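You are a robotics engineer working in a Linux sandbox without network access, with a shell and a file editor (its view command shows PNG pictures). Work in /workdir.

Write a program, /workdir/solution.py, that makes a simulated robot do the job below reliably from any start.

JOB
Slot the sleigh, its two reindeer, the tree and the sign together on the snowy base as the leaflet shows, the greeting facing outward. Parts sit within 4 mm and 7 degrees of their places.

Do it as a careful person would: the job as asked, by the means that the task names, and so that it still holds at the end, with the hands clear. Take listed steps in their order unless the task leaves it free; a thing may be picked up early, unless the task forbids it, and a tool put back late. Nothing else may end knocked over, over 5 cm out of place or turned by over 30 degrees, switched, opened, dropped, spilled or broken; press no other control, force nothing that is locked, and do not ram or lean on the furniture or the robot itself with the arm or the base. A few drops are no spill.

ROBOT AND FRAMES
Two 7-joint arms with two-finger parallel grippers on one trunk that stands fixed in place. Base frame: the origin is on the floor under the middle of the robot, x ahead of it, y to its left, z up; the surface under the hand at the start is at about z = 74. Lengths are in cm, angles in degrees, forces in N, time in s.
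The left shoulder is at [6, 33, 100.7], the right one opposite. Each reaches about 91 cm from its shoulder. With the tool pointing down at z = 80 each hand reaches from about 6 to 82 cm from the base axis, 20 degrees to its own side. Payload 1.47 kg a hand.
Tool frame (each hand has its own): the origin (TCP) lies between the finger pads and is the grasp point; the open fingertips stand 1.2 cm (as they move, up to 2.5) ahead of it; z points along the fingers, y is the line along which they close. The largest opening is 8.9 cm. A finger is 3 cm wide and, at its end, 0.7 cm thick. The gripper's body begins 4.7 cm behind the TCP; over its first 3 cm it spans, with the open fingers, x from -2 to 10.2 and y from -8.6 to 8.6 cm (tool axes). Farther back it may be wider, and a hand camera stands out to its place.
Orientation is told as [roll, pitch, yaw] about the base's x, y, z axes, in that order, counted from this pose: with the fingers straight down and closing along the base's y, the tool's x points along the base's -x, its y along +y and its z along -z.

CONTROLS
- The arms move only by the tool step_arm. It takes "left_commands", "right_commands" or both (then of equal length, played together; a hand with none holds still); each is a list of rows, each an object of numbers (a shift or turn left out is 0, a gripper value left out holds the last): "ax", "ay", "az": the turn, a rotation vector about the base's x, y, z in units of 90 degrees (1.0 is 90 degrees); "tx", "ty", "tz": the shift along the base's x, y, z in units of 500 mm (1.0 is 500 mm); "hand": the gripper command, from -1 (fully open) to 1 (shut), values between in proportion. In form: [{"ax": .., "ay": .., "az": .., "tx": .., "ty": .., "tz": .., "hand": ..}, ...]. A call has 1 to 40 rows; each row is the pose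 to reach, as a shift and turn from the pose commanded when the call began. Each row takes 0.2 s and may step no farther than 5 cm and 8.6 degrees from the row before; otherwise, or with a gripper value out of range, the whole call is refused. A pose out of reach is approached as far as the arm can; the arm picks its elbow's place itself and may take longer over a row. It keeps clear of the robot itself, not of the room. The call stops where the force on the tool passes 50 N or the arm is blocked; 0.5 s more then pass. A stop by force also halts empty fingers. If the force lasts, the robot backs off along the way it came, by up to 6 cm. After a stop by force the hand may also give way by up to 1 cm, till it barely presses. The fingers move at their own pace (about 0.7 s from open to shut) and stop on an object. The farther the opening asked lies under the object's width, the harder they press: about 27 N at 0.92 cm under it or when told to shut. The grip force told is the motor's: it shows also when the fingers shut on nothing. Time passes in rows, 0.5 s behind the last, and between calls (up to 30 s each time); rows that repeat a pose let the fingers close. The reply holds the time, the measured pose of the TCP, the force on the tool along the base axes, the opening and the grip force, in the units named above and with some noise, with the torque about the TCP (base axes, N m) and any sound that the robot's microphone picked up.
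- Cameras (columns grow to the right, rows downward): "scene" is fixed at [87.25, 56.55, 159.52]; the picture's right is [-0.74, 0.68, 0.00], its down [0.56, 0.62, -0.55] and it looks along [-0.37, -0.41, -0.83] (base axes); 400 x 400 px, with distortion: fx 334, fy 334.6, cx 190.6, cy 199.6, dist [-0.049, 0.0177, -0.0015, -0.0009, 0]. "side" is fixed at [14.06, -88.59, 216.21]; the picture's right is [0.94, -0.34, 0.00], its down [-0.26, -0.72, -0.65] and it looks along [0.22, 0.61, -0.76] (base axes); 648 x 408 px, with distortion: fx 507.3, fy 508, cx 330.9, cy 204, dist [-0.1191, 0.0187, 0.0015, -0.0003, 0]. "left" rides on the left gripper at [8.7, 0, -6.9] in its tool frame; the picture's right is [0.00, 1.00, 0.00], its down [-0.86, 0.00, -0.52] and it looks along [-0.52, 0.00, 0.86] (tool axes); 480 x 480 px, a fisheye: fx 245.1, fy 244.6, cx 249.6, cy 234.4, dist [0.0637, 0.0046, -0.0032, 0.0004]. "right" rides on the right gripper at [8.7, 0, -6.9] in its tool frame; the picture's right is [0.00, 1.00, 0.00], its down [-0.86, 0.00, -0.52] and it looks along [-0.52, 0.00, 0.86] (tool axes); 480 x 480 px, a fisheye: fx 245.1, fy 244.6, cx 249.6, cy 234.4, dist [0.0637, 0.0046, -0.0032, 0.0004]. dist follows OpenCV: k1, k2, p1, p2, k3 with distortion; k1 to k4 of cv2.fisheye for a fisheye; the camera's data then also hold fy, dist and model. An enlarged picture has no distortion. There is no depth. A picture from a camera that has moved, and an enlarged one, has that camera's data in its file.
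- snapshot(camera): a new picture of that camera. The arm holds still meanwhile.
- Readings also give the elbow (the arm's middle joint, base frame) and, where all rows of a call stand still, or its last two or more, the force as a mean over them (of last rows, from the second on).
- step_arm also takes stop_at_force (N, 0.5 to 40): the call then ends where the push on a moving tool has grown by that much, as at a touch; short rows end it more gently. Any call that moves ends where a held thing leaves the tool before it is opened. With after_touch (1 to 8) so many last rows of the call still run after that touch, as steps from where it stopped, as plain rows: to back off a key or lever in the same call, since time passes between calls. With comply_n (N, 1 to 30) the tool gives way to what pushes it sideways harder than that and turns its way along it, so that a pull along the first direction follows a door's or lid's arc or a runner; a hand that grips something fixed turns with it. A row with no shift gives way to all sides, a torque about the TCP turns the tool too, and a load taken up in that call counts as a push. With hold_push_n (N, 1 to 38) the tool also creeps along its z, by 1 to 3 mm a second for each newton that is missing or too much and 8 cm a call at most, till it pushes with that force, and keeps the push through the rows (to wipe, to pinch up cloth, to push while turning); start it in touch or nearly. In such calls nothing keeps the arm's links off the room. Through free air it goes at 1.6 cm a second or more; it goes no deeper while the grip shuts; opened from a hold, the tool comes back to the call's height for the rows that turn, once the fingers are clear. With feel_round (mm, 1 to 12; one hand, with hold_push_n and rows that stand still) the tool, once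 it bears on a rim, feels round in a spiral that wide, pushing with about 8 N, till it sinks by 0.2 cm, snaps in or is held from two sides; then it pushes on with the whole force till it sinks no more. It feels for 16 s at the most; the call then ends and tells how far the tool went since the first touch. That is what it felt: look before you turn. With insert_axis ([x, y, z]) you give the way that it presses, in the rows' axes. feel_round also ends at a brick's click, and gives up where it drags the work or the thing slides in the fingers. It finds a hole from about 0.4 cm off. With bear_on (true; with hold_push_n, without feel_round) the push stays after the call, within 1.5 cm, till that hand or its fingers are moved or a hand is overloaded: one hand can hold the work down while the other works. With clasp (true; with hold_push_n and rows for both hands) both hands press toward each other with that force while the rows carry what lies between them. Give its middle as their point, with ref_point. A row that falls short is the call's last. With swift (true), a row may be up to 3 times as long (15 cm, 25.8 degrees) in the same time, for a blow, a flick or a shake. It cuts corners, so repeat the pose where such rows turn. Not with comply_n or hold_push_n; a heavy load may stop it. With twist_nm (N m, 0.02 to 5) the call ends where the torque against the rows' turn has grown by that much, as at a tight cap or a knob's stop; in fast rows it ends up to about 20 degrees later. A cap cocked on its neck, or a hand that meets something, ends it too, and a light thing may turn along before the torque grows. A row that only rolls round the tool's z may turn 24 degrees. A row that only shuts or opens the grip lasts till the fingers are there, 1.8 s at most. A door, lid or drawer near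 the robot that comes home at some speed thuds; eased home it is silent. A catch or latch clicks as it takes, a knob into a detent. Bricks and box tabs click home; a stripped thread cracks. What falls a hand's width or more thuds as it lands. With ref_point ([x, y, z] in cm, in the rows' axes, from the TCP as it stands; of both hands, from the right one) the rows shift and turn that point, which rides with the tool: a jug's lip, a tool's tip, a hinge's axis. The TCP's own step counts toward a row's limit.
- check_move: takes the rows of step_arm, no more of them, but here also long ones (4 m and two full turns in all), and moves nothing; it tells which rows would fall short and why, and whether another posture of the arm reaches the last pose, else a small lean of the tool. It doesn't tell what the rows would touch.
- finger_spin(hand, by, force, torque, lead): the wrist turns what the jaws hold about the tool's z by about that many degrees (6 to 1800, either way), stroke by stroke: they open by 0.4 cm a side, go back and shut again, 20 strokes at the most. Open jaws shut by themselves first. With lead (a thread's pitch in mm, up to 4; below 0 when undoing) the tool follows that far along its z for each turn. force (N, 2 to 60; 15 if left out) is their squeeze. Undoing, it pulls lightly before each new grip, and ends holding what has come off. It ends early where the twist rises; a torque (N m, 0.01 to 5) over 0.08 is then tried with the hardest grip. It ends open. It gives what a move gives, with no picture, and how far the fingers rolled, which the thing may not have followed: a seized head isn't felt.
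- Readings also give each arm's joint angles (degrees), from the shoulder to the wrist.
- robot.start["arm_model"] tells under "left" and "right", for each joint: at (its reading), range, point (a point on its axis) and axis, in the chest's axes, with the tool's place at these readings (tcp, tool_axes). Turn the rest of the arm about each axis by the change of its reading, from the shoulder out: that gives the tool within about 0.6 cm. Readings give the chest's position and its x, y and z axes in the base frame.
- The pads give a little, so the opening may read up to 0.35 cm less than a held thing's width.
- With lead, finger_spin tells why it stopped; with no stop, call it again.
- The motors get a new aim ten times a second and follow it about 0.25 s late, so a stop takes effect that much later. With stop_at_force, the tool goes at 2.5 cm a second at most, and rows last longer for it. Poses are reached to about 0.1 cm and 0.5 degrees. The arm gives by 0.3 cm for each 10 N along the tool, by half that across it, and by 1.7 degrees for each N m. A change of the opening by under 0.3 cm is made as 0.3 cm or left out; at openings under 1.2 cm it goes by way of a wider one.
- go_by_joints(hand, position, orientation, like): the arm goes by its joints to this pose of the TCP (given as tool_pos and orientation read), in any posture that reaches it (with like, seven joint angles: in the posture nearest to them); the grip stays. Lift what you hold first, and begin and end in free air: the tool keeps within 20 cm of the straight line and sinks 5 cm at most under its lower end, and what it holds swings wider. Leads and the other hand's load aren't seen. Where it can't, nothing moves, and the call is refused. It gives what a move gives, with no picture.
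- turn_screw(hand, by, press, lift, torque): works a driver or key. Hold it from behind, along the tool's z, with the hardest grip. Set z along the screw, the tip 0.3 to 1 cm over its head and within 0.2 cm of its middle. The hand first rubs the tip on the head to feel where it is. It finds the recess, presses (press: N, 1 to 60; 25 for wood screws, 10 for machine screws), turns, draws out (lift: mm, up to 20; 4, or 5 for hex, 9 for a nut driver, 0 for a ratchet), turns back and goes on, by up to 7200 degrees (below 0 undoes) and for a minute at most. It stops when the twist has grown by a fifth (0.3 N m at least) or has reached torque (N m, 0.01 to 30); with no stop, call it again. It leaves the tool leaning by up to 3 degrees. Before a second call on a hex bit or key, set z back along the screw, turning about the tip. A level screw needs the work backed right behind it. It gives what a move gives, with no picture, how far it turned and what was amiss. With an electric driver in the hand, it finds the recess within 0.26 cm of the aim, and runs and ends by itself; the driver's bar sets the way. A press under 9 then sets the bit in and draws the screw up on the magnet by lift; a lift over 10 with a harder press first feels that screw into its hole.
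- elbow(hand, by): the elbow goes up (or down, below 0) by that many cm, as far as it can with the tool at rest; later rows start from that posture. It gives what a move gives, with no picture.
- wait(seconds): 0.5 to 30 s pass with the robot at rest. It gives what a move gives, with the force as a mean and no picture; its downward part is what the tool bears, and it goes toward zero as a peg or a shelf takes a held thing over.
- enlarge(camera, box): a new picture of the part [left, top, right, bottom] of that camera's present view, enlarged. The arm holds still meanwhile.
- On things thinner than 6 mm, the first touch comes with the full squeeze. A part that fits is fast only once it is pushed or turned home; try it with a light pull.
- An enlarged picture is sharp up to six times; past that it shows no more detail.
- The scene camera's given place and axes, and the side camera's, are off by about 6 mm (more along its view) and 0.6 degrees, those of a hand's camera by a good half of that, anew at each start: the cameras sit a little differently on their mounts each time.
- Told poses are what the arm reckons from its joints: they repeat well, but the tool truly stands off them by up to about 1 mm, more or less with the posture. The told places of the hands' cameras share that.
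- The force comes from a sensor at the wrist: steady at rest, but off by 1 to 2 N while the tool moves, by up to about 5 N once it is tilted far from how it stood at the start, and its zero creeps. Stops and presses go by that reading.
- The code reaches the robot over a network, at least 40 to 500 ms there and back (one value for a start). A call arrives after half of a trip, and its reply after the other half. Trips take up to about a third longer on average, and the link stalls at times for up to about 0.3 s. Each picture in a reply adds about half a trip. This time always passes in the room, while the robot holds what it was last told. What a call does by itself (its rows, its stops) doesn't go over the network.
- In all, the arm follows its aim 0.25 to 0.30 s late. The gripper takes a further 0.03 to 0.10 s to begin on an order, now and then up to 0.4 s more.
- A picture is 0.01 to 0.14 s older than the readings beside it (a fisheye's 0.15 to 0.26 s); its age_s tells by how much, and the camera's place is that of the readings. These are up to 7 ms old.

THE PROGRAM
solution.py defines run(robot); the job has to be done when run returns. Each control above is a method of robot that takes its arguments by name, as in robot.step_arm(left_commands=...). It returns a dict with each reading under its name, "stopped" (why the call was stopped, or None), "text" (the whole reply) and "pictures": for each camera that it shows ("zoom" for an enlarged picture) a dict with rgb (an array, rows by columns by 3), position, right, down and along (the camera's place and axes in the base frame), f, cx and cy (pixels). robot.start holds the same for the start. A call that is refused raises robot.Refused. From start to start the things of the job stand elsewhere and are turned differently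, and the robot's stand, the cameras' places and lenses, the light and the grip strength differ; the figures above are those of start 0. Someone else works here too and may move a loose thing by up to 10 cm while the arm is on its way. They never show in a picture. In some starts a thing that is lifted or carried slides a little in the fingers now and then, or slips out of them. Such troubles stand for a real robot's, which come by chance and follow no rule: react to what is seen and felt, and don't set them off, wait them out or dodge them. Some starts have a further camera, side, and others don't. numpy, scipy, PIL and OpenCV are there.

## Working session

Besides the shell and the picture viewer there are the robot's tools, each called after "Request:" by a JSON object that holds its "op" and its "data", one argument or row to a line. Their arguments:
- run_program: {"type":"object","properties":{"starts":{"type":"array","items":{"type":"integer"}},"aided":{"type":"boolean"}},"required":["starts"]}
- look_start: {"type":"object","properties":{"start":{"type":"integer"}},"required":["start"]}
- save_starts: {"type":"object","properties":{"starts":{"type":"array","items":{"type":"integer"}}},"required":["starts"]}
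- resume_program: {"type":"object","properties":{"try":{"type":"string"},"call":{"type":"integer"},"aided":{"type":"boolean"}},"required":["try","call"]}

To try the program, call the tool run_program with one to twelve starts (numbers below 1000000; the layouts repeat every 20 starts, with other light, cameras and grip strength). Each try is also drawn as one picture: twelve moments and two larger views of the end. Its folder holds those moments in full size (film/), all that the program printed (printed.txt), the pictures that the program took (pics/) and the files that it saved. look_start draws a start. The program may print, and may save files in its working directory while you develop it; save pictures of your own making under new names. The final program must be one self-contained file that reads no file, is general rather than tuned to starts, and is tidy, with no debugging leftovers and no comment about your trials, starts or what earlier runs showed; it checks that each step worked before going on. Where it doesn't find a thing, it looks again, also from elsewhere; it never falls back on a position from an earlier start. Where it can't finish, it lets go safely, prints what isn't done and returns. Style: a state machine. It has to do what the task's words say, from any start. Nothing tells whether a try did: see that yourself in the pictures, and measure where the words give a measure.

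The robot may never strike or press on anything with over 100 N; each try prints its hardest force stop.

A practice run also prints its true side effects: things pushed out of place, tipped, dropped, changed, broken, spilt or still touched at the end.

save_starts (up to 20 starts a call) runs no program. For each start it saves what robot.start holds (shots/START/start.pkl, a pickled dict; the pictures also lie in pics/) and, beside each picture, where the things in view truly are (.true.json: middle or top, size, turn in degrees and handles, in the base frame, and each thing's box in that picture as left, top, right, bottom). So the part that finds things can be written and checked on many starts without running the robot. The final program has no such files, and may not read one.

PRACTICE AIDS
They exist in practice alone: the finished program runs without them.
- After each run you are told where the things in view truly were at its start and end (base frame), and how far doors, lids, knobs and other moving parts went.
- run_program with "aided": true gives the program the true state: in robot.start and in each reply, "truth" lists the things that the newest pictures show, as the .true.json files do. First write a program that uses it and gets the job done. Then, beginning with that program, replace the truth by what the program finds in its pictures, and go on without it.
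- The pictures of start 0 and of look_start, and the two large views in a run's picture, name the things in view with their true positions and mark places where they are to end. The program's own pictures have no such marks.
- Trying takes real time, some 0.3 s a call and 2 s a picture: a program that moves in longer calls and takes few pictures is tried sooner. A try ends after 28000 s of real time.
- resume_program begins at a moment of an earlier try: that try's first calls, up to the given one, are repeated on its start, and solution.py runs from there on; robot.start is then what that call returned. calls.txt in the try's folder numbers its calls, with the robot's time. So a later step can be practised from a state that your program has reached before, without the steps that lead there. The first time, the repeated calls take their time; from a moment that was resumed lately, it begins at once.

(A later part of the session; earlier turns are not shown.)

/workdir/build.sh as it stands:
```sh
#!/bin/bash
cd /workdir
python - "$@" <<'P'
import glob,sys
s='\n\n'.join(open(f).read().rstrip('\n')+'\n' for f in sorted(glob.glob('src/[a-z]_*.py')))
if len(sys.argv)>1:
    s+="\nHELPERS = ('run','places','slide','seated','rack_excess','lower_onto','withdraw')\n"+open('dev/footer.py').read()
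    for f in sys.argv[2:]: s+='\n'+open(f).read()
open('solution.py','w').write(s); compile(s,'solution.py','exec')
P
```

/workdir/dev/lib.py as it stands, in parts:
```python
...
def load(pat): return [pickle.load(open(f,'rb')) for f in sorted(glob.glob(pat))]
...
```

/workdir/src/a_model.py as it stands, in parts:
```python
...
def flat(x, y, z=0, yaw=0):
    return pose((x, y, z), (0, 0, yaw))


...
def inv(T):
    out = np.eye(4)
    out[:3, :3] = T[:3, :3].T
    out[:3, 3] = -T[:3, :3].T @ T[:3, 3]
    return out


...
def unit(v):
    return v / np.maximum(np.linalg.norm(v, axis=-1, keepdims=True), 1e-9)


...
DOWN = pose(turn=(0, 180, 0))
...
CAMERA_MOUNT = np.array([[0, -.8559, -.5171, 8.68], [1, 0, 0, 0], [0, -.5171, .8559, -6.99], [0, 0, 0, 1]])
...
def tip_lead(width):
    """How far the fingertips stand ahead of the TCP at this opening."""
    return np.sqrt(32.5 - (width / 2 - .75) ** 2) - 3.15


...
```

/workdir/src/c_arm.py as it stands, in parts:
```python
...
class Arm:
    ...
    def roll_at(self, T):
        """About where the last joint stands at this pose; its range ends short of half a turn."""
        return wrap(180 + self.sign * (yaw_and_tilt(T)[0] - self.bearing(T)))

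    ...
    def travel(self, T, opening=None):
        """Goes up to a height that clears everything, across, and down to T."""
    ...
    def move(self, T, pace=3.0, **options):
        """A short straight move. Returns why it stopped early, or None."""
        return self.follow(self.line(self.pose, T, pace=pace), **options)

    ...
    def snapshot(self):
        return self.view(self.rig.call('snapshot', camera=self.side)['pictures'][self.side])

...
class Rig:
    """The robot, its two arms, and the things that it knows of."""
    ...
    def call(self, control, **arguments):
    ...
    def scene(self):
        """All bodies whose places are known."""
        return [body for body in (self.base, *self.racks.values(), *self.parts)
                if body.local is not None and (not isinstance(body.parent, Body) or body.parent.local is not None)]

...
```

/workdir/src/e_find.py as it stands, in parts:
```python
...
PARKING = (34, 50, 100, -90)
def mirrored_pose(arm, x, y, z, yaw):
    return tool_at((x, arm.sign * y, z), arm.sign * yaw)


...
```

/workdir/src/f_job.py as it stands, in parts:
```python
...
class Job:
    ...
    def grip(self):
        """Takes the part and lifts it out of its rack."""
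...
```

View /workdir/runs/012_start23/film.png

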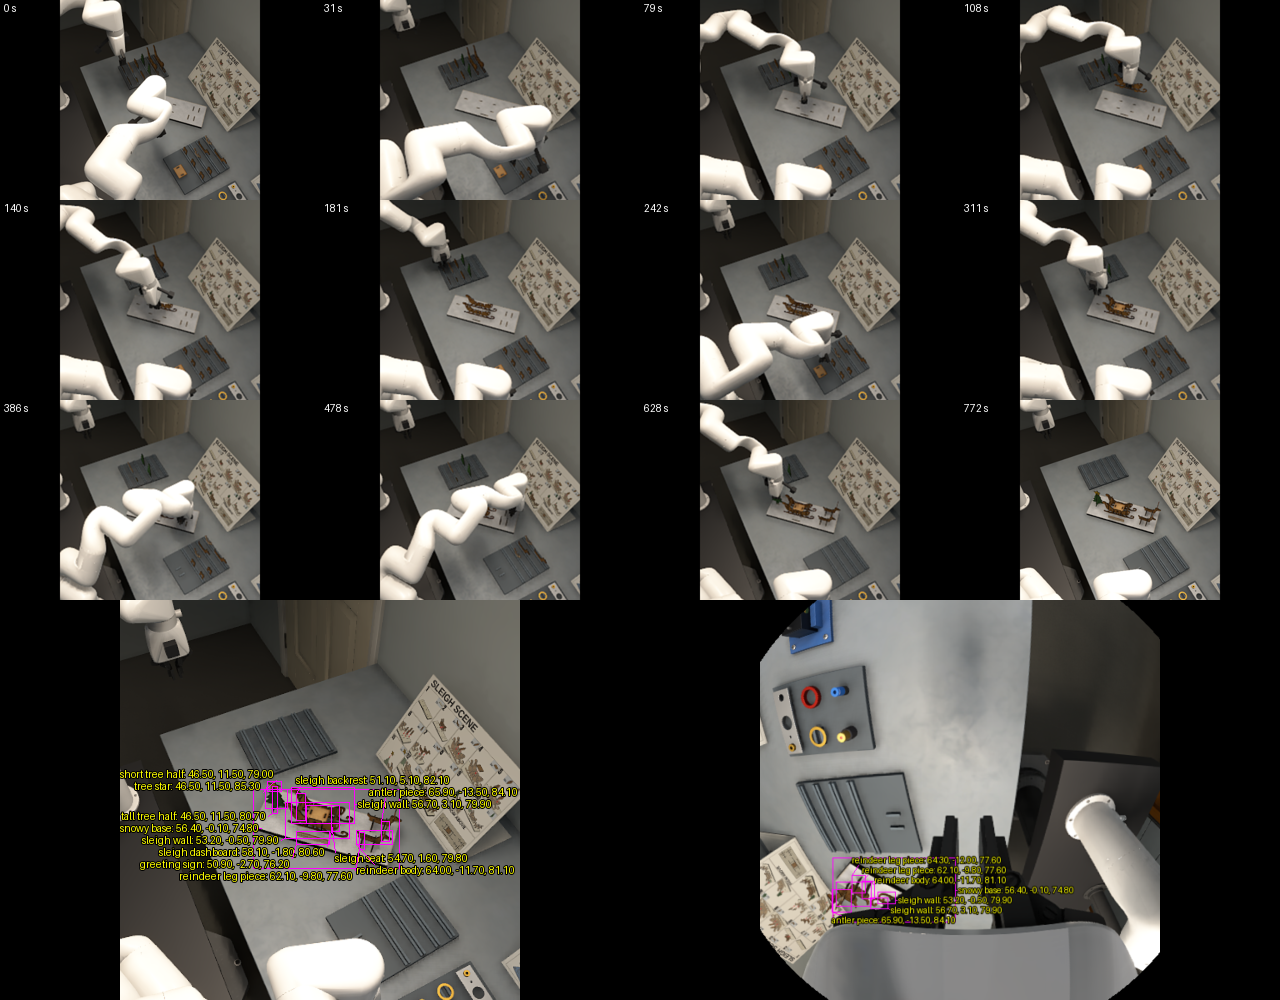

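```bash
cd /workdir; grep -n "" runs/012_start23/log.txt | sed -n 75,200p | cut -c1-230
```

```text
75: 111.3    left 9  [61.67  4.53 82.22] j7 -5 w 0.27 F [-0.4 -0.3  0.2] err [-0.3  0.2 19.2] [-0.   0.1  0. ] 
76: 111.3    TRUE wall [ 0.  -0.1 -0. ] [62.1, 4.0, 81.7] -44.0 90 [76.6, 86.9] model 76.6 86.9
77: 111.3    fit [15] base 1 x [-0.01  0.01  0.06  0.05] sp [0.02 0.01 0.01 0.05] share 1.00 223 sup [0.99 1.   0.99 1.  ] 0.0s
78: 111.3    fit [15] wall 1 x [ 0.   -0.01 -0.03] sp [0.   0.05 0.04] share 1.00 154 sup [1. 1. 1.] 0.0s
79: 111.3 INSERT ('wall', 0)
80: 115.3    left 13 {'stop_at_force': 7} [61.7   4.49 80.35] j7 -5 w 0.27 F [-0.1 -0.2  0.9] err [ 0.4 -0.  -0.1] [-0.   0.  -0.1] ['stopped in row 13 (left hand): the force on the tool changed by as much as was asked; the comman
81: 115.3 RELEASE ('wall', 0)
82: 116.6    left 1  [61.69  4.49 80.34] j7 -5 w 1.29 F [-0.1 -0.1  0.6]  
83: 119.6    left 11  [56.84 -0.54 90.25] j7 0 w 1.29 F [-0.2  0.   0.3]  
84: 119.6    TRUE wall [ 0.  -0.1  0. ] [62.1, 4.0, 79.9] -44.0 90 [74.7, 85.1] model 74.7 85.0
85: 119.6    fit [16] base 2 x [ 0.03  0.01 -0.06 -0.12] sp [0.   0.   0.01 0.03] share 0.99 1367 sup [1.   0.99 0.99 1.  ] 0.1s
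86: 119.6    fit [16] wall 1 x [ 0.01 -0.02  0.05 -0.09  0.1   0.02] sp [0.02 0.01 0.02 0.07 0.12 0.06] share 0.99 961 sup [0.99 0.99 0.99 1.   1.   0.99] 0.1s
87: 119.6 CHOOSE ('wall', 0)
88: 119.6 DRAW_BASE ('wall', 1)
89: 124.0    left 5  [58.99  0.92 90.53] j7 -5 w 1.29 F [-0.3 -0.3  0.4]  
90: 124.0    fit [17] base 2 x [ 0.03 -0.02 -0.    0.02] sp [0.   0.   0.01 0.03] share 0.99 1104 sup [0.99 0.99 0.99 1.  ] 0.1s
91: 126.8    left 7  [62.1   4.11 84.41] j7 -8 w 1.29 F [-0.1 -0.4  0.4]  
92: 130.3    left 14 {'stop_at_force': 5} [62.1   4.06 80.15] j7 -6 w 1.29 F [-0.3 -0.5  0.7]  
93: 131.8    left 1  [62.11  4.05 80.17] j7 -6 w 0.27 F [ 0.  -0.2  0.2]  
94: 135.8    left 16 {'stop_at_force': 20} [56.53  2.82 80.43] j7 -1 w 0.33 F [4.3 0.5 2.7]  
95: 137.4    left 1  [56.54  2.84 80.42] j7 -1 w 1.29 F [ 0.  -0.3  0.6]  
96: 140.5    left 11  [51.31 -2.48 90.28] j7 1 w 1.29 F [ 0.  -0.1  0.6]  
97: 140.5    fit [18] base 2 x [ 0.1  -0.01  0.06  0.2 ] sp [0.   0.   0.01 0.03] share 0.98 1365 sup [1.   0.98 0.98 0.99] 0.1s
98: 140.5 slabs [array([ 56.5 ,  -0.55,  75.64, -43.31]), array([ 59.17,  32.88,  75.33, -91.07]), array([ 58.02, -33.18,  75.3 , -86.95])] 25.0
99: 140.5 CHOOSE ('wall', 1)
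100: 140.5 APPROACH ('wall', 1)
101: 144.7    left 14  [65.74 33.33 90.47] j7 -82 w 1.29 F [ 0.  -0.3  0.2]  
102: 144.7    TRUE wall [ 0.1 -0.1  0. ] [70.1, 32.4, 80.5] -91.0 90 [75.3, 85.6] model 75.3 85.6
103: 144.7    fit [19] left rack 10 x [-0.01  0.03  0.01 -0.01] sp [0.01 0.   0.01 0.03] share 0.95 703 sup [0.97 0.96 0.96 0.95] 0.1s
104: 144.7    fit [19] wall 1 x [-0.  0.] sp [0.01 0.  ] share 0.96 839 sup [0.99 0.97] 0.1s
105: 144.7 GRIP ('wall', 1)
106: 147.0    left 5  [70.2  33.13 89.12] j7 -82 w 1.29 F [0.1 0.  0.4]  
107: 152.6    left 24 {'stop_at_force': 5} [70.14 33.17 80.94] j7 -80 w 1.29 F [ 0.  -0.1  0.1]  
108: 153.8    left 1  [70.13 33.18 80.95] j7 -80 w 0.33 F [-0.5  0.   0.5]  
109: 155.6    left 5  [70.19 33.2  82.48] j7 -80 w 0.27 F [-0.2  0.  -0.4]  
110: 155.6 CARRY ('wall', 1)
111: 160.2    left 19  [52.77 -0.5  92.95] j7 0 w 0.27 F [ 0.  -0.1  0.1]  
112: 160.2    TRUE wall [ 0.  -0.1  0. ] [53.2, -1.0, 92.5] -44.0 90 [87.3, 97.7] model 87.3 97.6
113: 160.2    fit [20] base 2 x [-0.06  0.   -0.05 -0.03] sp [0.   0.   0.01 0.03] share 0.99 1208 sup [0.99 0.99 0.99 1.  ] 0.1s
114: 160.2 AIM ('wall', 1)
115: 163.4    left 9  [52.76 -0.47 82.23] j7 3 w 0.27 F [-0.3 -0.2 -0.1] err [-0.2  0.1 19.3] [ 0.2 -0.  -0.1] 
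116: 163.4    TRUE wall [-0. -0.  0.] [53.2, -0.9, 81.8] -43.0 90 [76.6, 86.9] model 76.6 86.9
117: 163.4    fit [21] base 2 x [0.03 0.02 0.03 0.01] sp [0.   0.   0.01 0.02] share 0.96 1014 sup [0.92 0.98 0.96 0.96] 0.1s
118: 163.4    fit [21] wall 1 x [ 0.   -0.07 -0.01] sp [0.   0.05 0.04] share 1.00 157 sup [1. 1. 1.] 0.0s
119: 163.4 INSERT ('wall', 1)
120: 167.5    left 13 {'stop_at_force': 7} [52.82 -0.51 80.38] j7 4 w 0.27 F [-0.3  0.1  0.9] err [ 0.4 -0.1  0.5] [ 0.  -0.1 -0.1] ['stopped in row 13 (left hand): the force on the tool changed by as much as was asked; the comman
121: 167.5 RELEASE ('wall', 1)
122: 168.7    left 1  [52.82 -0.51 80.37] j7 4 w 1.29 F [-0.1 -0.1  0.2]  
123: 171.8    left 11  [47.96 -5.62 89.9 ] j7 8 w 1.29 F [-0.1 -0.2  0. ]  
124: 171.8    TRUE wall [-0.  -0.1  0. ] [53.2, -1.0, 79.9] -43.0 90 [74.7, 85.1] model 74.7 85.0
125: 171.8    fit [22] base 3 x [-0.   -0.01 -0.06  0.05] sp [0.01 0.01 0.01 0.03] share 0.99 1163 sup [1.   0.99 0.99 0.99] 0.1s
126: 171.8    fit [22] wall 1 x [ 0.04 -0.    0.04  0.19  0.12 -0.04] sp [0.02 0.01 0.02 0.07 0.12 0.06] share 0.99 967 sup [0.99 0.99 0.99 1.   0.99 0.99] 0.1s
127: 171.8 CHOOSE ('wall', 1)
128: 171.8 APPROACH ('bearer', 2)
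129: 178.2    left 24  [43.8  38.17 89.88] j7 80 w 1.29 F [-0.2  0.1  0.3]  
130: 178.2    TRUE bearer [-0.  -0.1  0. ] [48.2, 38.1, 76.5] -91.0 90 [75.3, 77.6] model 75.3 77.6
131: 178.2    fit [23] left rack 9 x [-0.05 -0.05  0.05  0.02] sp [0.01 0.01 0.01 0.04] share 0.97 842 sup [0.92 0.99 0.98 0.95] 0.1s
132: 178.2    fit [23] bearer 1 x [-0. -0.] sp [0.03 0.01] share 0.97 135 sup [0.99 0.97] 0.0s
133: 178.2 GRIP ('bearer', 2)
134: 181.4    left 8  [48.24 38.14 81.26] j7 82 w 1.29 F [ 0.2 -0.1  0.5]  
135: 183.9    left 9 {'stop_at_force': 5} [48.27 38.17 78.96] j7 82 w 1.29 F [-0.2  0.1  0.3]  
136: 185.2    left 1  [48.27 38.17 78.98] j7 82 w 0.27 F [-0.4  0.   0.8]  
137: 187.1    left 5  [48.27 38.17 80.54] j7 82 w 0.27 F [-0.2  0.2  0.5]  
138: 187.1 CARRY ('bearer', 2)
139: 191.7    left 19  [53.27  2.55 91.01] j7 86 w 0.27 F [-0.3  0.2  0.4]  
140: 191.7    TRUE bearer [ 0.1 -0.  -0.1] [53.2, 2.5, 88.5] -133.0 90 [87.3, 89.7] model 87.4 89.7
141: 191.7    fit [24] base 3 x [-0.02  0.02  0.11 -0.03] sp [0.   0.   0.01 0.03] share 0.98 1186 sup [0.98 0.99 0.99 0.99] 0.1s
142: 191.7 AIM ('bearer', 2)
143: 194.3    left 6  [53.28  2.51 85.33] j7 88 w 0.27 F [-0.1  0.2  0.3] err [ 0.4  0.4 39.5] [ 0.  -0.1  0.1] 
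144: 194.3    TRUE bearer [ 0.  -0.1  0. ] [53.2, 2.5, 82.9] -133.0 90 [81.7, 84.1] model 81.7 84.0
145: 194.3    fit [25] base 3 x [ 0.04  0.   -0.04  0.05] sp [0.   0.   0.01 0.02] share 0.95 1078 sup [0.92 0.97 0.94 0.97] 0.1s
146: 194.3    fit [25] bearer 1 x [-0.01  0.02 -0.23] sp [0.01 0.27 0.13] share 1.00 47 sup [1. 1. 1.] 0.0s
147: 194.3 INSERT ('bearer', 2)
148: 199.8    left 20 {'stop_at_force': 7} [53.36  2.51 81.36] j7 89 w 0.27 F [-0.1  0.2  0.7] err [-0.1  0.5  0.2] [ 0.  -0.1 -0.2] ['stopped in row 20 (left hand): the force on the tool changed by as much as was asked; the comma
149: 199.8 RELEASE ('bearer', 2)
150: 201.0    left 1  [53.36  2.51 81.36] j7 89 w 1.29 F [-0.2  0.2  0.4]  
151: 203.8    left 10  [48.22  7.32 89.98] j7 81 w 1.29 F [-0.2  0.4  0.1]  
152: 203.8    TRUE bearer [ 0.1 -0.   0. ] [53.2, 2.5, 78.9] -133.0 90 [77.7, 80.0] model 77.7 80.0
153: 203.8    fit [26] base 4 x [ 0.07 -0.02  0.02 -0.03] sp [0.01 0.01 0.01 0.03] share 0.96 1213 sup [0.96 0.96 0.98 0.97] 0.1s
154: 203.8    fit [26] bearer 1 x [ 0.   -0.    0.05  1.02 -0.09  0.19] sp [0.04 0.04 0.11 0.67 1.25 0.52] share 0.93 105 sup [0.98 0.94 0.91 0.93 0.95 0.95] 0.0s
155: 203.8 CHOOSE ('bearer', 2)
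156: 203.8 APPROACH ('bearer', 3)
157: 207.1    left 9  [43.53 28.19 89.96] j7 93 w 1.29 F [0.  0.2 0. ]  
158: 207.1    TRUE bearer [ 0.  -0.1 -0. ] [48.0, 28.1, 76.5] -91.0 90 [75.3, 77.6] model 75.4 77.7
159: 207.1    fit [27] left rack 8 x [ 0.05  0.03  0.03 -0.08] sp [0.01 0.01 0.01 0.03] share 0.94 1019 sup [0.96 0.93 0.9  0.95] 0.1s
160: 207.1    fit [27] bearer 1 x [-0.01 -0.01] sp [0.02 0.01] share 0.95 138 sup [0.92 0.96] 0.0s
161: 207.1 GRIP ('bearer', 3)
162: 210.1    left 8  [48.06 28.09 81.32] j7 97 w 1.29 F [0.1 0.2 0. ]  
163: 212.7    left 9 {'stop_at_force': 5} [48.07 28.09 79.03] j7 98 w 1.29 F [ 0.1 -0.1  0.2]  
164: 213.9    left 1  [48.06 28.09 79.04] j7 98 w 0.27 F [-0.4  0.1  0.5]  
165: 215.7    left 5  [48.08 28.05 80.53] j7 98 w 0.27 F [0.  0.1 0.1]  
166: 215.7 CARRY ('bearer', 3)
167: 220.1    left 17  [56.26 -0.25 91.04] j7 88 w 0.27 F [-0.2  0.   0. ]  
168: 220.1    TRUE bearer [ 0.1 -0.1 -0.1] [56.1, -0.3, 88.5] -134.0 90 [87.3, 89.6] model 87.4 89.7
169: 220.1    fit [28] base 4 x [-0.09 -0.02 -0.06 -0.07] sp [0.   0.   0.01 0.02] share 0.99 1237 sup [0.99 0.99 1.   1.  ] 0.1s
170: 220.1 AIM ('bearer', 3)
171: 222.7    left 6  [56.19 -0.25 85.35] j7 89 w 0.27 F [-0.3  0.   0.2] err [-0.1  0.4 40.2] [ 0.1 -0.  -0.2] 
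172: 222.7    TRUE bearer [ 0.  -0.1 -0.1] [56.1, -0.2, 82.8] -134.0 90 [81.6, 83.9] model 81.7 84.0
173: 222.7    fit [29] base 4 x [0.06 0.03 0.05 0.02] sp [0.   0.   0.01 0.03] share 0.98 1079 sup [0.97 0.99 0.97 0.98] 0.1s
174: 222.7    fit [29] bearer 1 x [-0.02 -0.   -0.19] sp [0.01 0.28 0.14] share 0.98 44 sup [0.98 0.98 0.98] 0.0s
175: 222.7 INSERT ('bearer', 3)
176: 228.3    left 20 {'stop_at_force': 7} [56.25 -0.18 81.42] j7 91 w 0.27 F [-0.4  0.3  0.4] err [-0.7 -0.4  0.4] [0.1 0.  0. ] ['stopped in row 20 (left hand): the force on the tool changed by as much as was asked; the commande
177: 228.3 RELEASE ('bearer', 3)
178: 229.5    left 1  [56.25 -0.18 81.42] j7 91 w 1.29 F [-0.4  0.1  0.2]  
179: 232.3    left 10  [51.2   4.57 89.98] j7 85 w 1.29 F [-0.2 -0.1  0.4]  
180: 232.3    TRUE bearer [-0.  -0.1 -0. ] [56.2, -0.2, 78.9] -133.0 90 [77.7, 80.0] model 77.8 80.1
181: 232.3    fit [30] base 5 x [ 0.03  0.   -0.02  0.04] sp [0.01 0.01 0.01 0.03] share 0.96 1248 sup [0.96 0.97 0.97 0.97] 0.1s
182: 232.3    fit [30] bearer 1 x [-0.01  0.01  0.04  1.18  0.03  0.28] sp [0.04 0.04 0.11 0.65 1.25 0.52] share 0.93 114 sup [0.97 0.93 0.88 0.91 0.91 0.92] 0.0s
183: 232.3 CHOOSE ('bearer', 3)
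184: 232.3 APPROACH ('seat', 4)
185: 237.1    left 17  [ 33.95  49.98 100.03] j7 62 w 1.29 F [-0.5 -0.1  0.1]  
186: 241.5    right 18  [ 48.43 -29.17  90.02] j7 2 w 6.81 F [-0.3 -0.1 -0.1]  
187: 241.5    TRUE seat [-0.2 -0.1  0. ] [48.6, -33.5, 76.3] -87.0 0 [76.1, 76.4] model 76.1 76.4
188: 241.5    fit [31] right rack 10 x [-0.21 -0.14  0.04 -0.02] sp [0.01 0.   0.01 0.02] share 0.99 720 sup [0.98 0.99 0.99 0.99] 0.1s
189: 241.5    fit [31] seat 1 x [-0.   -0.01] sp [0.01 0.01] share 0.98 282 sup [0.98 0.98] 0.0s
190: 241.5 GRIP ('seat', 4)
191: 244.6    right 9  [ 48.55 -33.45  79.99] j7 -4 w 6.81 F [-0.3 -0.1  0. ]  
192: 247.2    right 9 {'stop_at_force': 5} [ 48.58 -33.46  77.96] j7 -5 w 6.81 F [-0.2 -0.1  0.2]  
193: 249.0    right 1  [ 48.59 -33.46  77.98] j7 -5 w 5.61 F [-0.3 -0.2  0. ]  
194: 250.8    right 5  [ 48.63 -33.5   79.45] j7 -4 w 5.61 F [-0.2 -0.2 -0.5]  
195: 250.8 CARRY ('seat', 4)
196: 255.5    right 19  [54.81  1.13 90.  ] j7 -7 w 5.61 F [-0.4 -0.1 -0.2]  
197: 255.5    TRUE seat [-0.1  0.1 -0. ] [54.8, 1.2, 88.3] -43.0 1 [88.1, 88.5] model 88.2 88.5
198: 255.5    fit [32] base 5 x [-0.07 -0.03 -0.03 -0.22] sp [0.   0.   0.01 0.03] share 0.97 1254 sup [0.97 0.98 0.98 0.99] 0.1s
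199: 255.5 AIM ('seat', 4)
200: 258.0    right 6  [54.71  1.11 83.62] j7 -6 w 5.61 F [-0.2 -0.1 -0.3] err [ 0.1 -0.3 21.7] [-0.   0.1  0.4] 
```

```bash
cd /workdir; export PYTHONDONTWRITEBYTECODE=1; cat dev/x2.py; cut -c1-400 runs/013_start27/printed.txt | head -60; python - <<'P'
import pickle,json,glob,numpy as np
for s in range(20):
    st=pickle.load(open(f'shots/{s}/start.pkl','rb'))
    print(s,np.round(st['left_joint angles']).astype(int).tolist(),np.round(st['right_joint angles']).astype(int).tolist(),np.round(st['left_tool_pos']),np.round(st['right_tool_pos']),st['chest position'])
print(st['arm_model']['left']['range'])
P
```

```text
def run(robot):
    g=Rig(robot); arm=g.arms['left']; T=np.array([[0.27633670963479107, -0.9497627875871021, -0.14693083482711797, 50.18115600029993], [-0.8385907670870162, -0.3129706812383178, 0.445886620164401, -1.9208424347295328], [-0.4694715627858909, 5.749368466564468e-17, -0.8829475928589269, 92.0], [0.0, 0.0, 0.0, 1.0]])
    print(robot.start['left_joint angles'],arm.slack(arm.pose))
    up=at_height(arm.pose,92); poses=arm.line(arm.pose,up,pace=3)+arm.line(up,T,arm.roll)
    rows=[dict(zip(('tx','ty','tz','ax','ay','az'),map(float,np.r_[d/50,w/90]))) for d,w in (difference(P,arm.pose) for P in poses)]
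    r=robot.check_move(left_commands=rows); print({k:v for k,v in r.items() if not k.startswith(('left','right'))})
    for P in poses:
        arm.follow([P]); r=robot.wait(seconds=.5); print(P[:3,3],arm.pose[:3,3],round(arm.slack(P),1),r['left_joint angles'],r['left_elbow'])
[146.4, -41.8, -118.0, 111.5, -66.5, 76.0, -39.6] 20.30235833688753
{'stopped': None, 'text': 'left hand would fall short: row 14, 15, 16 (row 14: joint 1 at its end (1 is at the shoulder); short by 2.8 cm and 3.0 degrees; another posture of the arm reaches the last pose)', 'pictures': {}}
[56.2 25.7 82.7] [56.2 25.7 82.7] 20.2 [145.6, -40.7, -116.8, 111.4, -65.5, 76.7, -40.5] [25.88, 40.9, 121.39]
[56.2 25.7 85. ] [56.2 25.7 85. ] 19.9 [144.7, -37.7, -115.4, 110.9, -62.5, 77.5, -42.8] [24.81, 40.51, 122.5]
[56.2 25.7 87. ] [56.2 25.7 87. ] 19.6 [143.3, -36.0, -113.3, 110.3, -60.6, 78.9, -44.4] [24.0, 40.41, 123.21]
[56.2 25.7 88.9] [56.2 25.7 88.9] 19.2 [142.0, -34.4, -111.5, 109.5, -58.9, 80.3, -46.1] [23.29, 40.3, 123.8]
[56.2 25.7 91.2] [56.2 25.7 91.2] 18.6 [140.7, -32.7, -109.3, 108.2, -57.0, 82.1, -48.0] [22.49, 40.08, 124.41]
[56.2 25.7 92. ] [56.2 25.7 92. ] 18.4 [140.2, -32.1, -108.6, 107.7, -56.4, 82.7, -48.6] [22.22, 40.1, 124.62]
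[55.8 23.7 92. ] [55.8 23.7 91.9] 17.6 [144.2, -33.3, -109.6, 105.7, -55.6, 85.2, -45.2] [23.11, 39.28, 124.21]
[55.2 20.8 92. ] [55.2 20.7 92. ] 16.4 [149.9, -35.1, -111.0, 102.5, -54.5, 88.6, -40.4] [24.38, 38.0, 123.59]
[54.5 17.8 92. ] [54.5 17.8 92. ] 15.0 [156.2, -36.3, -113.4, 98.9, -52.5, 91.0, -36.2] [25.4, 36.3, 123.1]
[53.9 14.8 92. ] [53.8 14.9 92. ] 13.5 [161.8, -38.6, -114.7, 94.9, -51.7, 94.2, -31.5] [26.51, 34.68, 122.2]
[53.1 11.4 92. ] [53.  11.4 92. ] 11.6 [168.6, -41.7, -116.3, 89.3, -50.7, 98.0, -26.2] [27.72, 32.6, 121.0]
[52.5  8.4 92. ] [52.5  8.4 92. ] 9.9 [174.4, -44.4, -117.6, 84.1, -50.1, 100.9, -21.8] [28.59, 30.6, 119.91]
[51.8  5.5 92. ] [51.8  5.5 92. ] 8.1 [175.5, -60.6, -100.0, 75.9, -64.7, 115.5, -11.8] [32.31, 29.9, 114.28]
[51.2  2.5 92. ] [51.8  5.2 92. ] 6.2 [175.4, -65.8, -93.6, 75.0, -70.3, 120.1, -10.0] [33.2, 29.9, 112.4]
Traceback (most recent call last):
  File "solution.py", line 892, in call
    reply = getattr(self.robot, control)(**arguments)
Refused: row 1 steps farther than a row can; nothing moved

The above exception was the direct cause of the following exception:

Traceback (most recent call last):
  File "solution.py", line 1483, in run
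    arm.follow([P]); r=robot.wait(seconds=.5); print(P[:3,3],arm.pose[:3,3],round(arm.slack(P),1),r['left_joint angles'],r['left_elbow'])
    ~~~~~~~~~~^^^^^
  File "solution.py", line 804, in follow
    stopped = self.step(rows, **options)
  File "solution.py", line 783, in step
    stopped = self.rig.call('step_arm', **{self.side + '_commands': rows}, **options)['stopped']
              ~~~~~~~~~~~~~^^^^^^^^^^^^^^^^^^^^^^^^^^^^^^^^^^^^^^^^^^^^^^^^^^^^^^^^^^
  File "solution.py", line 894, in call
    raise Trouble(str(refusal)) from refusal
<run_path>.Trouble: row 1 steps farther than a row can; nothing moved
0 [-66, -31, 44, 116, 21, 87, 153] [26, 3, 9, 108, 0, 69, -144] [ 43.  38. 109.] [ 46.  -4. 100.] [0.01, 0.0, 100.7]
1 [27, -6, 2, 118, 0, 68, -151] [-74, -26, 57, 121, 22, 75, 154] [ 45.  11. 100.] [ 47. -38. 102.] [0.02, 0.0, 100.71]
2 [-10, -20, -38, 116, -12, 80, 136] [31, -5, 0, 109, 0, 76, -149] [ 29.  66. 107.] [ 45. -10. 105.] [-0.02, -0.01, 100.69]
3 [39, -15, -14, 123, -4, 71, -153] [85, -24, -50, 116, -19, 80, -139] [ 43.  17. 102.] [ 43. -16. 106.] [0.0, -0.0, 100.71]
4 [71, -15, -40, 117, -10, 74, -146] [86, -46, -49, 116, -33, 97, -137] [ 44.  14. 104.] [ 41. -27. 109.] [-0.0, -0.01, 100.7]
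5 [62, -26, -23, 120, -10, 84, -139] [103, -32, -86, 106, -33, 78, -155] [ 36.  14. 109.] [ 55. -32. 101.] [-0.0, 0.02, 100.7]
6 [-19, -18, -28, 118, -8, 78, 136] [-12, 8, -25, 98, 4, 74, 142] [ 31.  64. 106.] [ 48. -63. 103.] [0.01, 0.01, 100.71]
7 [39, -18, -15, 121, -5, 76, -154] [86, -22, -51, 114, -17, 81, -140] [ 42.  19. 105.] [ 44. -16. 106.] [-0.0, 0.01, 100.69]
8 [64, -20, -41, 113, -13, 83, -153] [-62, 34, 89, 106, -35, 77, -144] [ 45.  23. 108.] [ 55. -23.  99.] [0.01, 0.01, 100.72]
9 [70, -48, -38, 124, -27, 96, -140] [36, -9, 4, 106, 1, 83, -140] [ 36.  29. 109.] [ 39.  -5. 109.] [0.01, 0.0, 100.68]
10 [71, -30, -56, 119, -25, 80, -156] [55, -10, -25, 116, -4, 73, -149] [ 47.  32. 104.] [ 44. -13. 103.] [-0.01, -0.01, 100.71]
11 [-45, -14, -3, 126, -1, 68, 132] [-40, 7, 3, 97, 0, 76, 143] [ 33.  63. 100.] [ 47. -64. 104.] [-0.01, 0.01, 100.7]
12 [53, -31, -42, 128, -21, 77, -159] [5, 9, 24, 97, -4, 75, -150] [ 43.  32. 103.] [ 52.  -9. 103.] [-0.0, -0.0, 100.7]
13 [-85, -19, 68, 120, 19, 69, 155] [41, -12, -2, 111, 0, 82, -141] [50. 40. 99.] [ 38.  -7. 108.] [0.01, 0.01, 100.7]
14 [40, -10, -13, 125, -3, 66, -152] [-21, -16, -25, 128, -7, 66, 138] [44. 15. 99.] [ 32. -63.  99.] [-0.03, -0.01, 100.7]
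15 [39, -14, -14, 123, -4, 71, -153] [-67, 30, 92, 108, -30, 75, -145] [ 43.  17. 102.] [ 54. -23.  99.] [0.01, 0.01, 100.69]
16 [-87, -22, 67, 120, 21, 70, 151] [28, -1, 5, 106, 0, 76, -147] [49. 41. 99.] [ 46.  -7. 105.] [0.01, -0.01, 100.7]
17 [78, -26, -53, 125, -22, 73, -146] [-69, 28, 89, 104, -29, 78, -154] [ 45.  22. 100.] [ 56. -28. 101.] [0.01, -0.01, 100.71]
18 [83, -44, -45, 122, -30, 92, -135] [30, -5, 0, 116, 0, 70, -150] [ 39.  24. 108.] [ 45. -11. 101.] [0.01, -0.01, 100.72]
19 [40, -10, -13, 122, -2, 67, -152] [82, -26, -49, 120, -20, 78, -140] [44. 14. 99.] [ 43. -17. 104.] [-0.01, -0.01, 100.71]
[[-175.0, 175.0], [-116.0, 118.0], [-175.0, 175.0], [-3.0, 181.0], [-175.0, 175.0], [-95.0, 178.0], [-175.0, 175.0]]
```

```bash
cd /workdir; grep -h slabs runs/012_*/log.txt | awk '!s[$0]++' | sed 's/array//g' | awk '$1<30' | cut -c1-150; ls shots/0 shots/0/pics; python - <<'P'
import json,glob
t=json.load(open(glob.glob('/workdir/shots/3/pics/*scene.true.json')[0])); t=t['things'] if isinstance(t,dict) else t
for k in t[:3]: print(k)
print([k['name'] for k in t])
P
```

```text
  22.3 slabs [([  52.2 ,   10.84,   75.6 , -147.14]), ([  61.  ,   43.92,   75.3 , -111.55]), ([ 62.92, -25.2 ,  75.3 , -86.28])] 25.25
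  22.0 slabs [([53.46, 12.58, 75.6 , -1.23]), ([ 55.93,  44.68,  75.3 , -96.09]), ([  50.52,  -17.2 ,   75.3 , -104.02])] 19.0
  14.7 slabs [([60.3 , 12.25, 75.6 , 10.97]), ([ 64.62,  49.05,  75.3 , -89.22]), ([ 61.14, -16.64,  75.3 , -99.77])] 24.75
  22.1 slabs [([ 61.92,   0.41,  75.6 , -44.04]), ([ 59.33,  32.48,  75.3 , -91.2 ]), ([ 58.02, -33.18,  75.3 , -86.95])] 25.0
  22.5 slabs [([ 55.75,  -4.72,  75.6 , 149.53]), ([ 47.75,  24.52,  75.3 , -88.76]), ([ 56.81, -33.13,  75.3 , -88.75])] 19.75
  14.6 slabs [([  64.89,    6.8 ,   75.6 , -162.04]), ([ 68.77,  43.4 ,  75.3 , -78.37]), ([ 67.43, -22.37,  75.3 , -71.42])] 30.5
  22.2 slabs [([51.39,  0.38, 75.6 , 16.88]), ([ 59.37,  30.9 ,  75.3 , -98.91]), ([ 60.66, -32.34,  75.3 , -81.51])] 19.75
  21.4 slabs [([ 52.49,  -3.44,  75.6 , 163.33]), ([ 64.8 ,  31.41,  75.3 , -93.  ]), ([ 51.83, -34.67,  75.3 , -84.39])] 20.25
  14.9 slabs [([59.51, 12.67, 75.6 , 19.08]), ([ 59.47,  45.39,  75.3 , -58.31]), ([ 69.07, -20.09,  75.3 , -93.06])] 24.25
  21.5 slabs [([58.68,  7.95, 75.6 , 27.01]), ([ 67.42,  37.41,  75.3 , -84.14]), ([ 68.12, -26.69,  75.3 , -87.86])] 24.5
  15.5 slabs [([ 55.65,  -6.53,  75.6 , 146.67]), ([ 56.98,  27.81,  75.3 , -89.53]), ([ 65.8 , -39.57,  75.3 , -88.7 ])] 20.0
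shots/0:
pics
start.pkl

shots/0/pics:
000_left.json
000_left.png
000_left.true.json
000_right.json
000_right.png
000_right.true.json
000_scene.json
000_scene.png
000_scene.true.json
000_side.json
000_side.png
000_side.true.json
{'name': 'snowy base', 'centre': [61.8, 0.8, 74.8], 'size': [38.0, 14.0, 1.6], 'yaw': -44.0, 'tilt': 0, 'foot_top_z': [74.0, 75.6], 'box': [188, 172, 249, 296]}
{'name': 'sleigh wall', 'centre': [65.7, 32.5, 80.5], 'size': [17.8, 10.3, 0.3], 'yaw': -91.0, 'tilt': 90, 'foot_top_z': [75.3, 85.6], 'box': [275, 133, 317, 183]}
{'name': 'seat bearer', 'centre': [48.2, 38.1, 76.5], 'size': [6.6, 2.3, 0.3], 'yaw': -91.0, 'tilt': 90, 'foot_top_z': [75.3, 77.6], 'box': [251, 124, 265, 138]}
['snowy base', 'sleigh wall', 'seat bearer', 'sleigh wall', 'seat bearer', 'sleigh backrest', 'sleigh dashboard', 'sleigh seat', 'short tree half', 'tall tree half', 'tree star', 'greeting sign', 'reindeer body', 'reindeer leg piece', 'reindeer leg piece', 'antler piece']
```

```bash
cd /workdir; export PYTHONDONTWRITEBYTECODE=1; cat > dev/x3.py <<'P'

def run(robot):
    g=Rig(robot); A,B=g.arms['left'],g.arms['right']
    def J(r): print('   L',r['left_joint angles'],r['left_tool_pos'],'R',r['right_joint angles'],r['right_tool_pos'],[l[:200] for l in r['text'].split('\n') if not l.startswith(('left_','right_','chest','t:'))],r['left_wrist_force'],r['right_wrist_force'])
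    def rpy(T): return [float(a) for a in Rotation.from_matrix((T@inv(DOWN))[:3,:3]).as_euler('xyz',degrees=True)]
    def go(a,T,like=None):
        try:
            r=g.call('go_by_joints',hand=a.side,position=[float(x) for x in T[:3,3]],orientation=rpy(T),**({'like':like} if like else {})); a.aim=a.pose; J(r)
        except Trouble as e: print('refused',e)
    J(robot.start)
    for a in (B,A):
        print('park',a.side); go(a,mirrored_pose(a,*PARKING),[a.sign*-30,20,a.sign*60,110,0,80,70])
    # edge grasp by A, face grasp by B
    def frame(z,y,p):
        T=np.eye(4); z=unit(np.array(z,float)); y=unit(np.array(y,float)); T[:3,:3]=np.c_[np.cross(y,z),y,z]; T[:3,3]=p; return T
    m=np.array([45,0,98.]); za=unit(np.array([0,-1,-1.])); zb=unit(np.array([0,1,-1.]))
    TA=frame(za,(1,0,0),m-za*(tip_lead(6.6)-.15))
    if TA[2,0]>0: TA=TA@flat(0,0,0,180)
    print('A to meet'); A.travel(TA,6.6); J(robot.wait(seconds=.5))
    for flip in (0,180):
        TB=frame(zb,za,m-zb*(tip_lead(.3)))@flat(0,0,0,flip)
        print('B roll',B.roll_at(TB),'cam at',(TB@CAMERA_MOUNT)[:3,3])
        try: B.travel(TB@flat(0,0,-12),1.6)
        except Trouble as e: print(e)
        J(robot.wait(seconds=.5))
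        for d in (8,5,3,2,1,0,-.7):
            try: s=B.move(TB@flat(0,0,-d),pace=1); print(d,s,(inv(TB)@B.pose)[:3,3].round(2)); J(robot.wait(seconds=.5))
            except Trouble as e: print(e)
        A.snapshot(); B.snapshot(); robot.snapshot(camera='scene')
        B.move(TB@flat(0,0,-14),pace=2)
    print('anti-parallel')
    B.travel(mirrored_pose(B,*PARKING))
    TA=frame((0,-1,0),(1,0,0),m+[0,2.6,0])
    if TA[2,0]<0: TA=TA@flat(0,0,0,180)
    go(A,TA); A.grip(0)
    TB=frame((0,1,0),(1,0,0),m-[0,2.6,0])
    if TB[2,0]<0: TB=TB@flat(0,0,0,180)
    go(B,TB@flat(0,0,-12))
    for d in (8,5,3,2,1,.3):
        s=B.move(TB@flat(0,0,-d),pace=1); print(d,s,(inv(TB)@B.pose)[:3,3].round(2)); J(robot.wait(seconds=.5))
    robot.snapshot(camera='scene')
    B.move(TB@flat(0,0,-14),pace=2)
    for a in (B,A): go(a,mirrored_pose(a,*PARKING),[a.sign*-30,20,a.sign*60,110,0,80,70])
P
./build.sh dev dev/x3.py
```

```text
(no output)
```

Request:
{"op": "run_program", "data": {
  "starts": [27]
}}

```text
start 27: the program ran to its end; ended at 136 s after 66 calls; force stops 0; side effects: none; picture: runs/014_start27/film.png
truly, at the start (base frame, cm): snowy base middle [51.3, 0.7, 74.8], turned 17.0 degrees; sleigh wall middle [65.8, 30.0, 80.5], turned -99.0 degrees; seat bearer middle [49.2, 37.8, 76.5], turned -99.0 degrees; sleigh wall middle [70.2, 29.3, 80.5], turned -99.0 degrees; seat bearer middle [47.7, 27.9, 76.5], turned -99.0 degrees; sleigh backrest middle [57.9, 36.5, 78.1], turned -99.0 degrees; sleigh dashboard middle [56.4, 26.6, 77.3], turned -99.0 degrees; sleigh seat middle [51.6, -33.5, 76.3], turned -82.0 degrees; short tree half middle [62.3, 35.8, 79.6], turned -99.0 degrees; tall tree half middle [60.7, 25.9, 80.3], turned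 -99.0 degrees; tree star middle [51.7, 25.5, 77.2], turned -99.0 degrees; greeting sign middle [53.4, 36.1, 76.8], turned -99.0 degrees; reindeer body middle [66.8, -27.7, 77.9], turned -82.0 degrees; reindeer leg piece middle [57.6, -25.6, 78.2], turned -82.0 degrees; reindeer leg piece middle [58.6, -32.5, 78.2], turned -82.0 degrees; antler piece middle [62.6, -28.9, 77.6], turned -82.0 degrees
truly, at the end (base frame, cm): snowy base middle [51.3, 0.7, 74.8], turned 17.0 degrees; sleigh wall middle [65.8, 30.0, 80.5], turned -99.0 degrees; seat bearer middle [49.2, 37.8, 76.5], turned -99.0 degrees; sleigh wall middle [70.2, 29.3, 80.5], turned -99.0 degrees; seat bearer middle [47.7, 27.9, 76.5], turned -99.0 degrees; sleigh backrest middle [57.9, 36.5, 78.1], turned -99.0 degrees; sleigh dashboard middle [56.4, 26.6, 77.3], turned -99.0 degrees; sleigh seat middle [51.6, -33.5, 76.3], turned -82.0 degrees; short tree half middle [62.3, 35.8, 79.6], turned -99.0 degrees; tall tree half middle [60.7, 25.9, 80.3], turned -99.0 degrees; tree star middle [51.7, 25.5, 77.2], turned -99.0 degrees; greeting sign middle [53.4, 36.1, 76.8], turned -99.0 degrees; reindeer body middle [66.8, -27.7, 77.9], turned -82.0 degrees; reindeer leg piece middle [57.6, -25.6, 78.2], turned -82.0 degrees; reindeer leg piece middle [58.6, -32.5, 78.2], turned -82.0 degrees; antler piece middle [62.6, -28.9, 77.6], turned -82.0 degrees
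8  0.69]
   L [-17.0, -7.5, 40.9, 129.0, 61.1, 53.7, 77.5] [45.02, 1.28, 99.33] R [104.5, -24.8, -72.0, 133.0, 27.0, 33.8, -170.5] [45.01, -1.27, 99.24] [] [0.0, -0.4, -0.6] [0.1, -0.6, -2.2]
anti-parallel
solution.py:1558: UserWarning: Gimbal lock detected. Setting third angle to zero since it is not possible to uniquely determine all angles.
  go(A,TA); A.grip(0)
   L [8.8, 9.5, 0.5, 137.2, 97.7, 84.8, -146.8] [45.01, 2.63, 97.98] R [-15.0, -30.0, -13.5, 138.6, -7.2, 71.0, 65.6] [33.99, -50.01, 99.96] [] [0.6, -0.6, 0.0] [-0.3, -0.5, -0.1]
solution.py:1561: UserWarning: Gimbal lock detected. Setting third angle to zero since it is not possible to uniquely determine all angles.
  go(B,TB@flat(0,0,-12))
   L [8.7, 9.5, 0.6, 137.2, 97.7, 84.8, -146.8] [45.01, 2.62, 97.99] R [92.8, -54.7, -94.8, 140.8, 48.3, 50.8, -129.2] [45.01, -14.58, 98.02] [] [0.6, -1.0, 0.0] [0.1, -1.5, -5.0]
8 None [-0.04 -0.01 -8.01]
   L [8.7, 9.5, 0.6, 137.2, 97.7, 84.8, -146.8] [45.01, 2.62, 97.99] R [98.6, -56.7, -93.6, 141.4, 52.3, 44.1, -131.5] [44.99, -10.63, 97.95] [] [0.6, -0.7, 0.2] [0.0, -1.6, -5.1]
5 None [-0.01  0.   -4.99]
   L [8.7, 9.5, 0.6, 137.2, 97.7, 84.8, -146.8] [45.0, 2.62, 97.99] R [103.6, -58.4, -92.8, 141.2, 55.6, 38.9, -133.5] [45.0, -7.61, 97.97] [] [0.6, -1.1, 0.0] [-0.2, -1.5, -5.1]
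3 None [ 0.05 -0.01 -3.05]
   L [8.7, 9.5, 0.6, 137.2, 97.7, 84.8, -146.8] [45.01, 2.62, 97.99] R [107.2, -59.8, -92.5, 140.7, 57.7, 35.6, -135.0] [45.01, -5.64, 97.97] [] [0.6, -1.0, 0.0] [-0.1, -1.5, -5.2]
2 None [-0.01  0.02 -2.01]
   L [8.7, 9.5, 0.6, 137.2, 97.7, 84.8, -146.8] [45.01, 2.63, 97.99] R [109.1, -60.5, -92.3, 140.3, 58.8, 33.9, -135.8] [45.01, -4.63, 97.98] [] [0.8, -1.1, 0.1] [-0.2, -1.4, -4.9]
1 None [-0.02 -0.05 -1.03]
   L [8.7, 9.5, 0.6, 137.2, 97.7, 84.8, -146.8] [45.01, 2.62, 97.99] R [110.9, -60.5, -92.2, 139.9, 60.7, 32.8, -137.1] [44.96, -3.64, 97.97] [] [0.7, -1.2, 0.0] [-0.2, -1.7, -5.1]
0.3 None [-0.05  0.01 -0.31]
   L [8.7, 9.5, 0.6, 137.2, 97.7, 84.8, -146.8] [45.0, 2.62, 97.99] R [112.4, -61.0, -92.2, 139.4, 61.5, 31.6, -137.8] [45.0, -2.91, 97.95] [] [0.7, -1.1, 0.0] [-0.2, -1.5, -5.2]
   L [8.7, 9.5, 0.6, 137.2, 97.7, 84.8, -146.8] [45.01, 2.62, 97.99] R [-18.5, -29.8, -10.7, 138.7, -5.6, 70.8, 64.1] [33.99, -49.98, 100.0] [] [0.8, -0.4, -0.4] [-0.1, -0.6, 0.0]
   L [-47.9, -29.9, 13.9, 138.4, 7.4, 71.2, 51.8] [34.03, 50.0, 99.99] R [-18.4, -29.8, -10.7, 138.7, -5.6, 70.8, 64.0] [34.0, -49.98, 100.02] [] [0.2, -0.5, -0.4] [-0.1, -0.3, 0.1]
```

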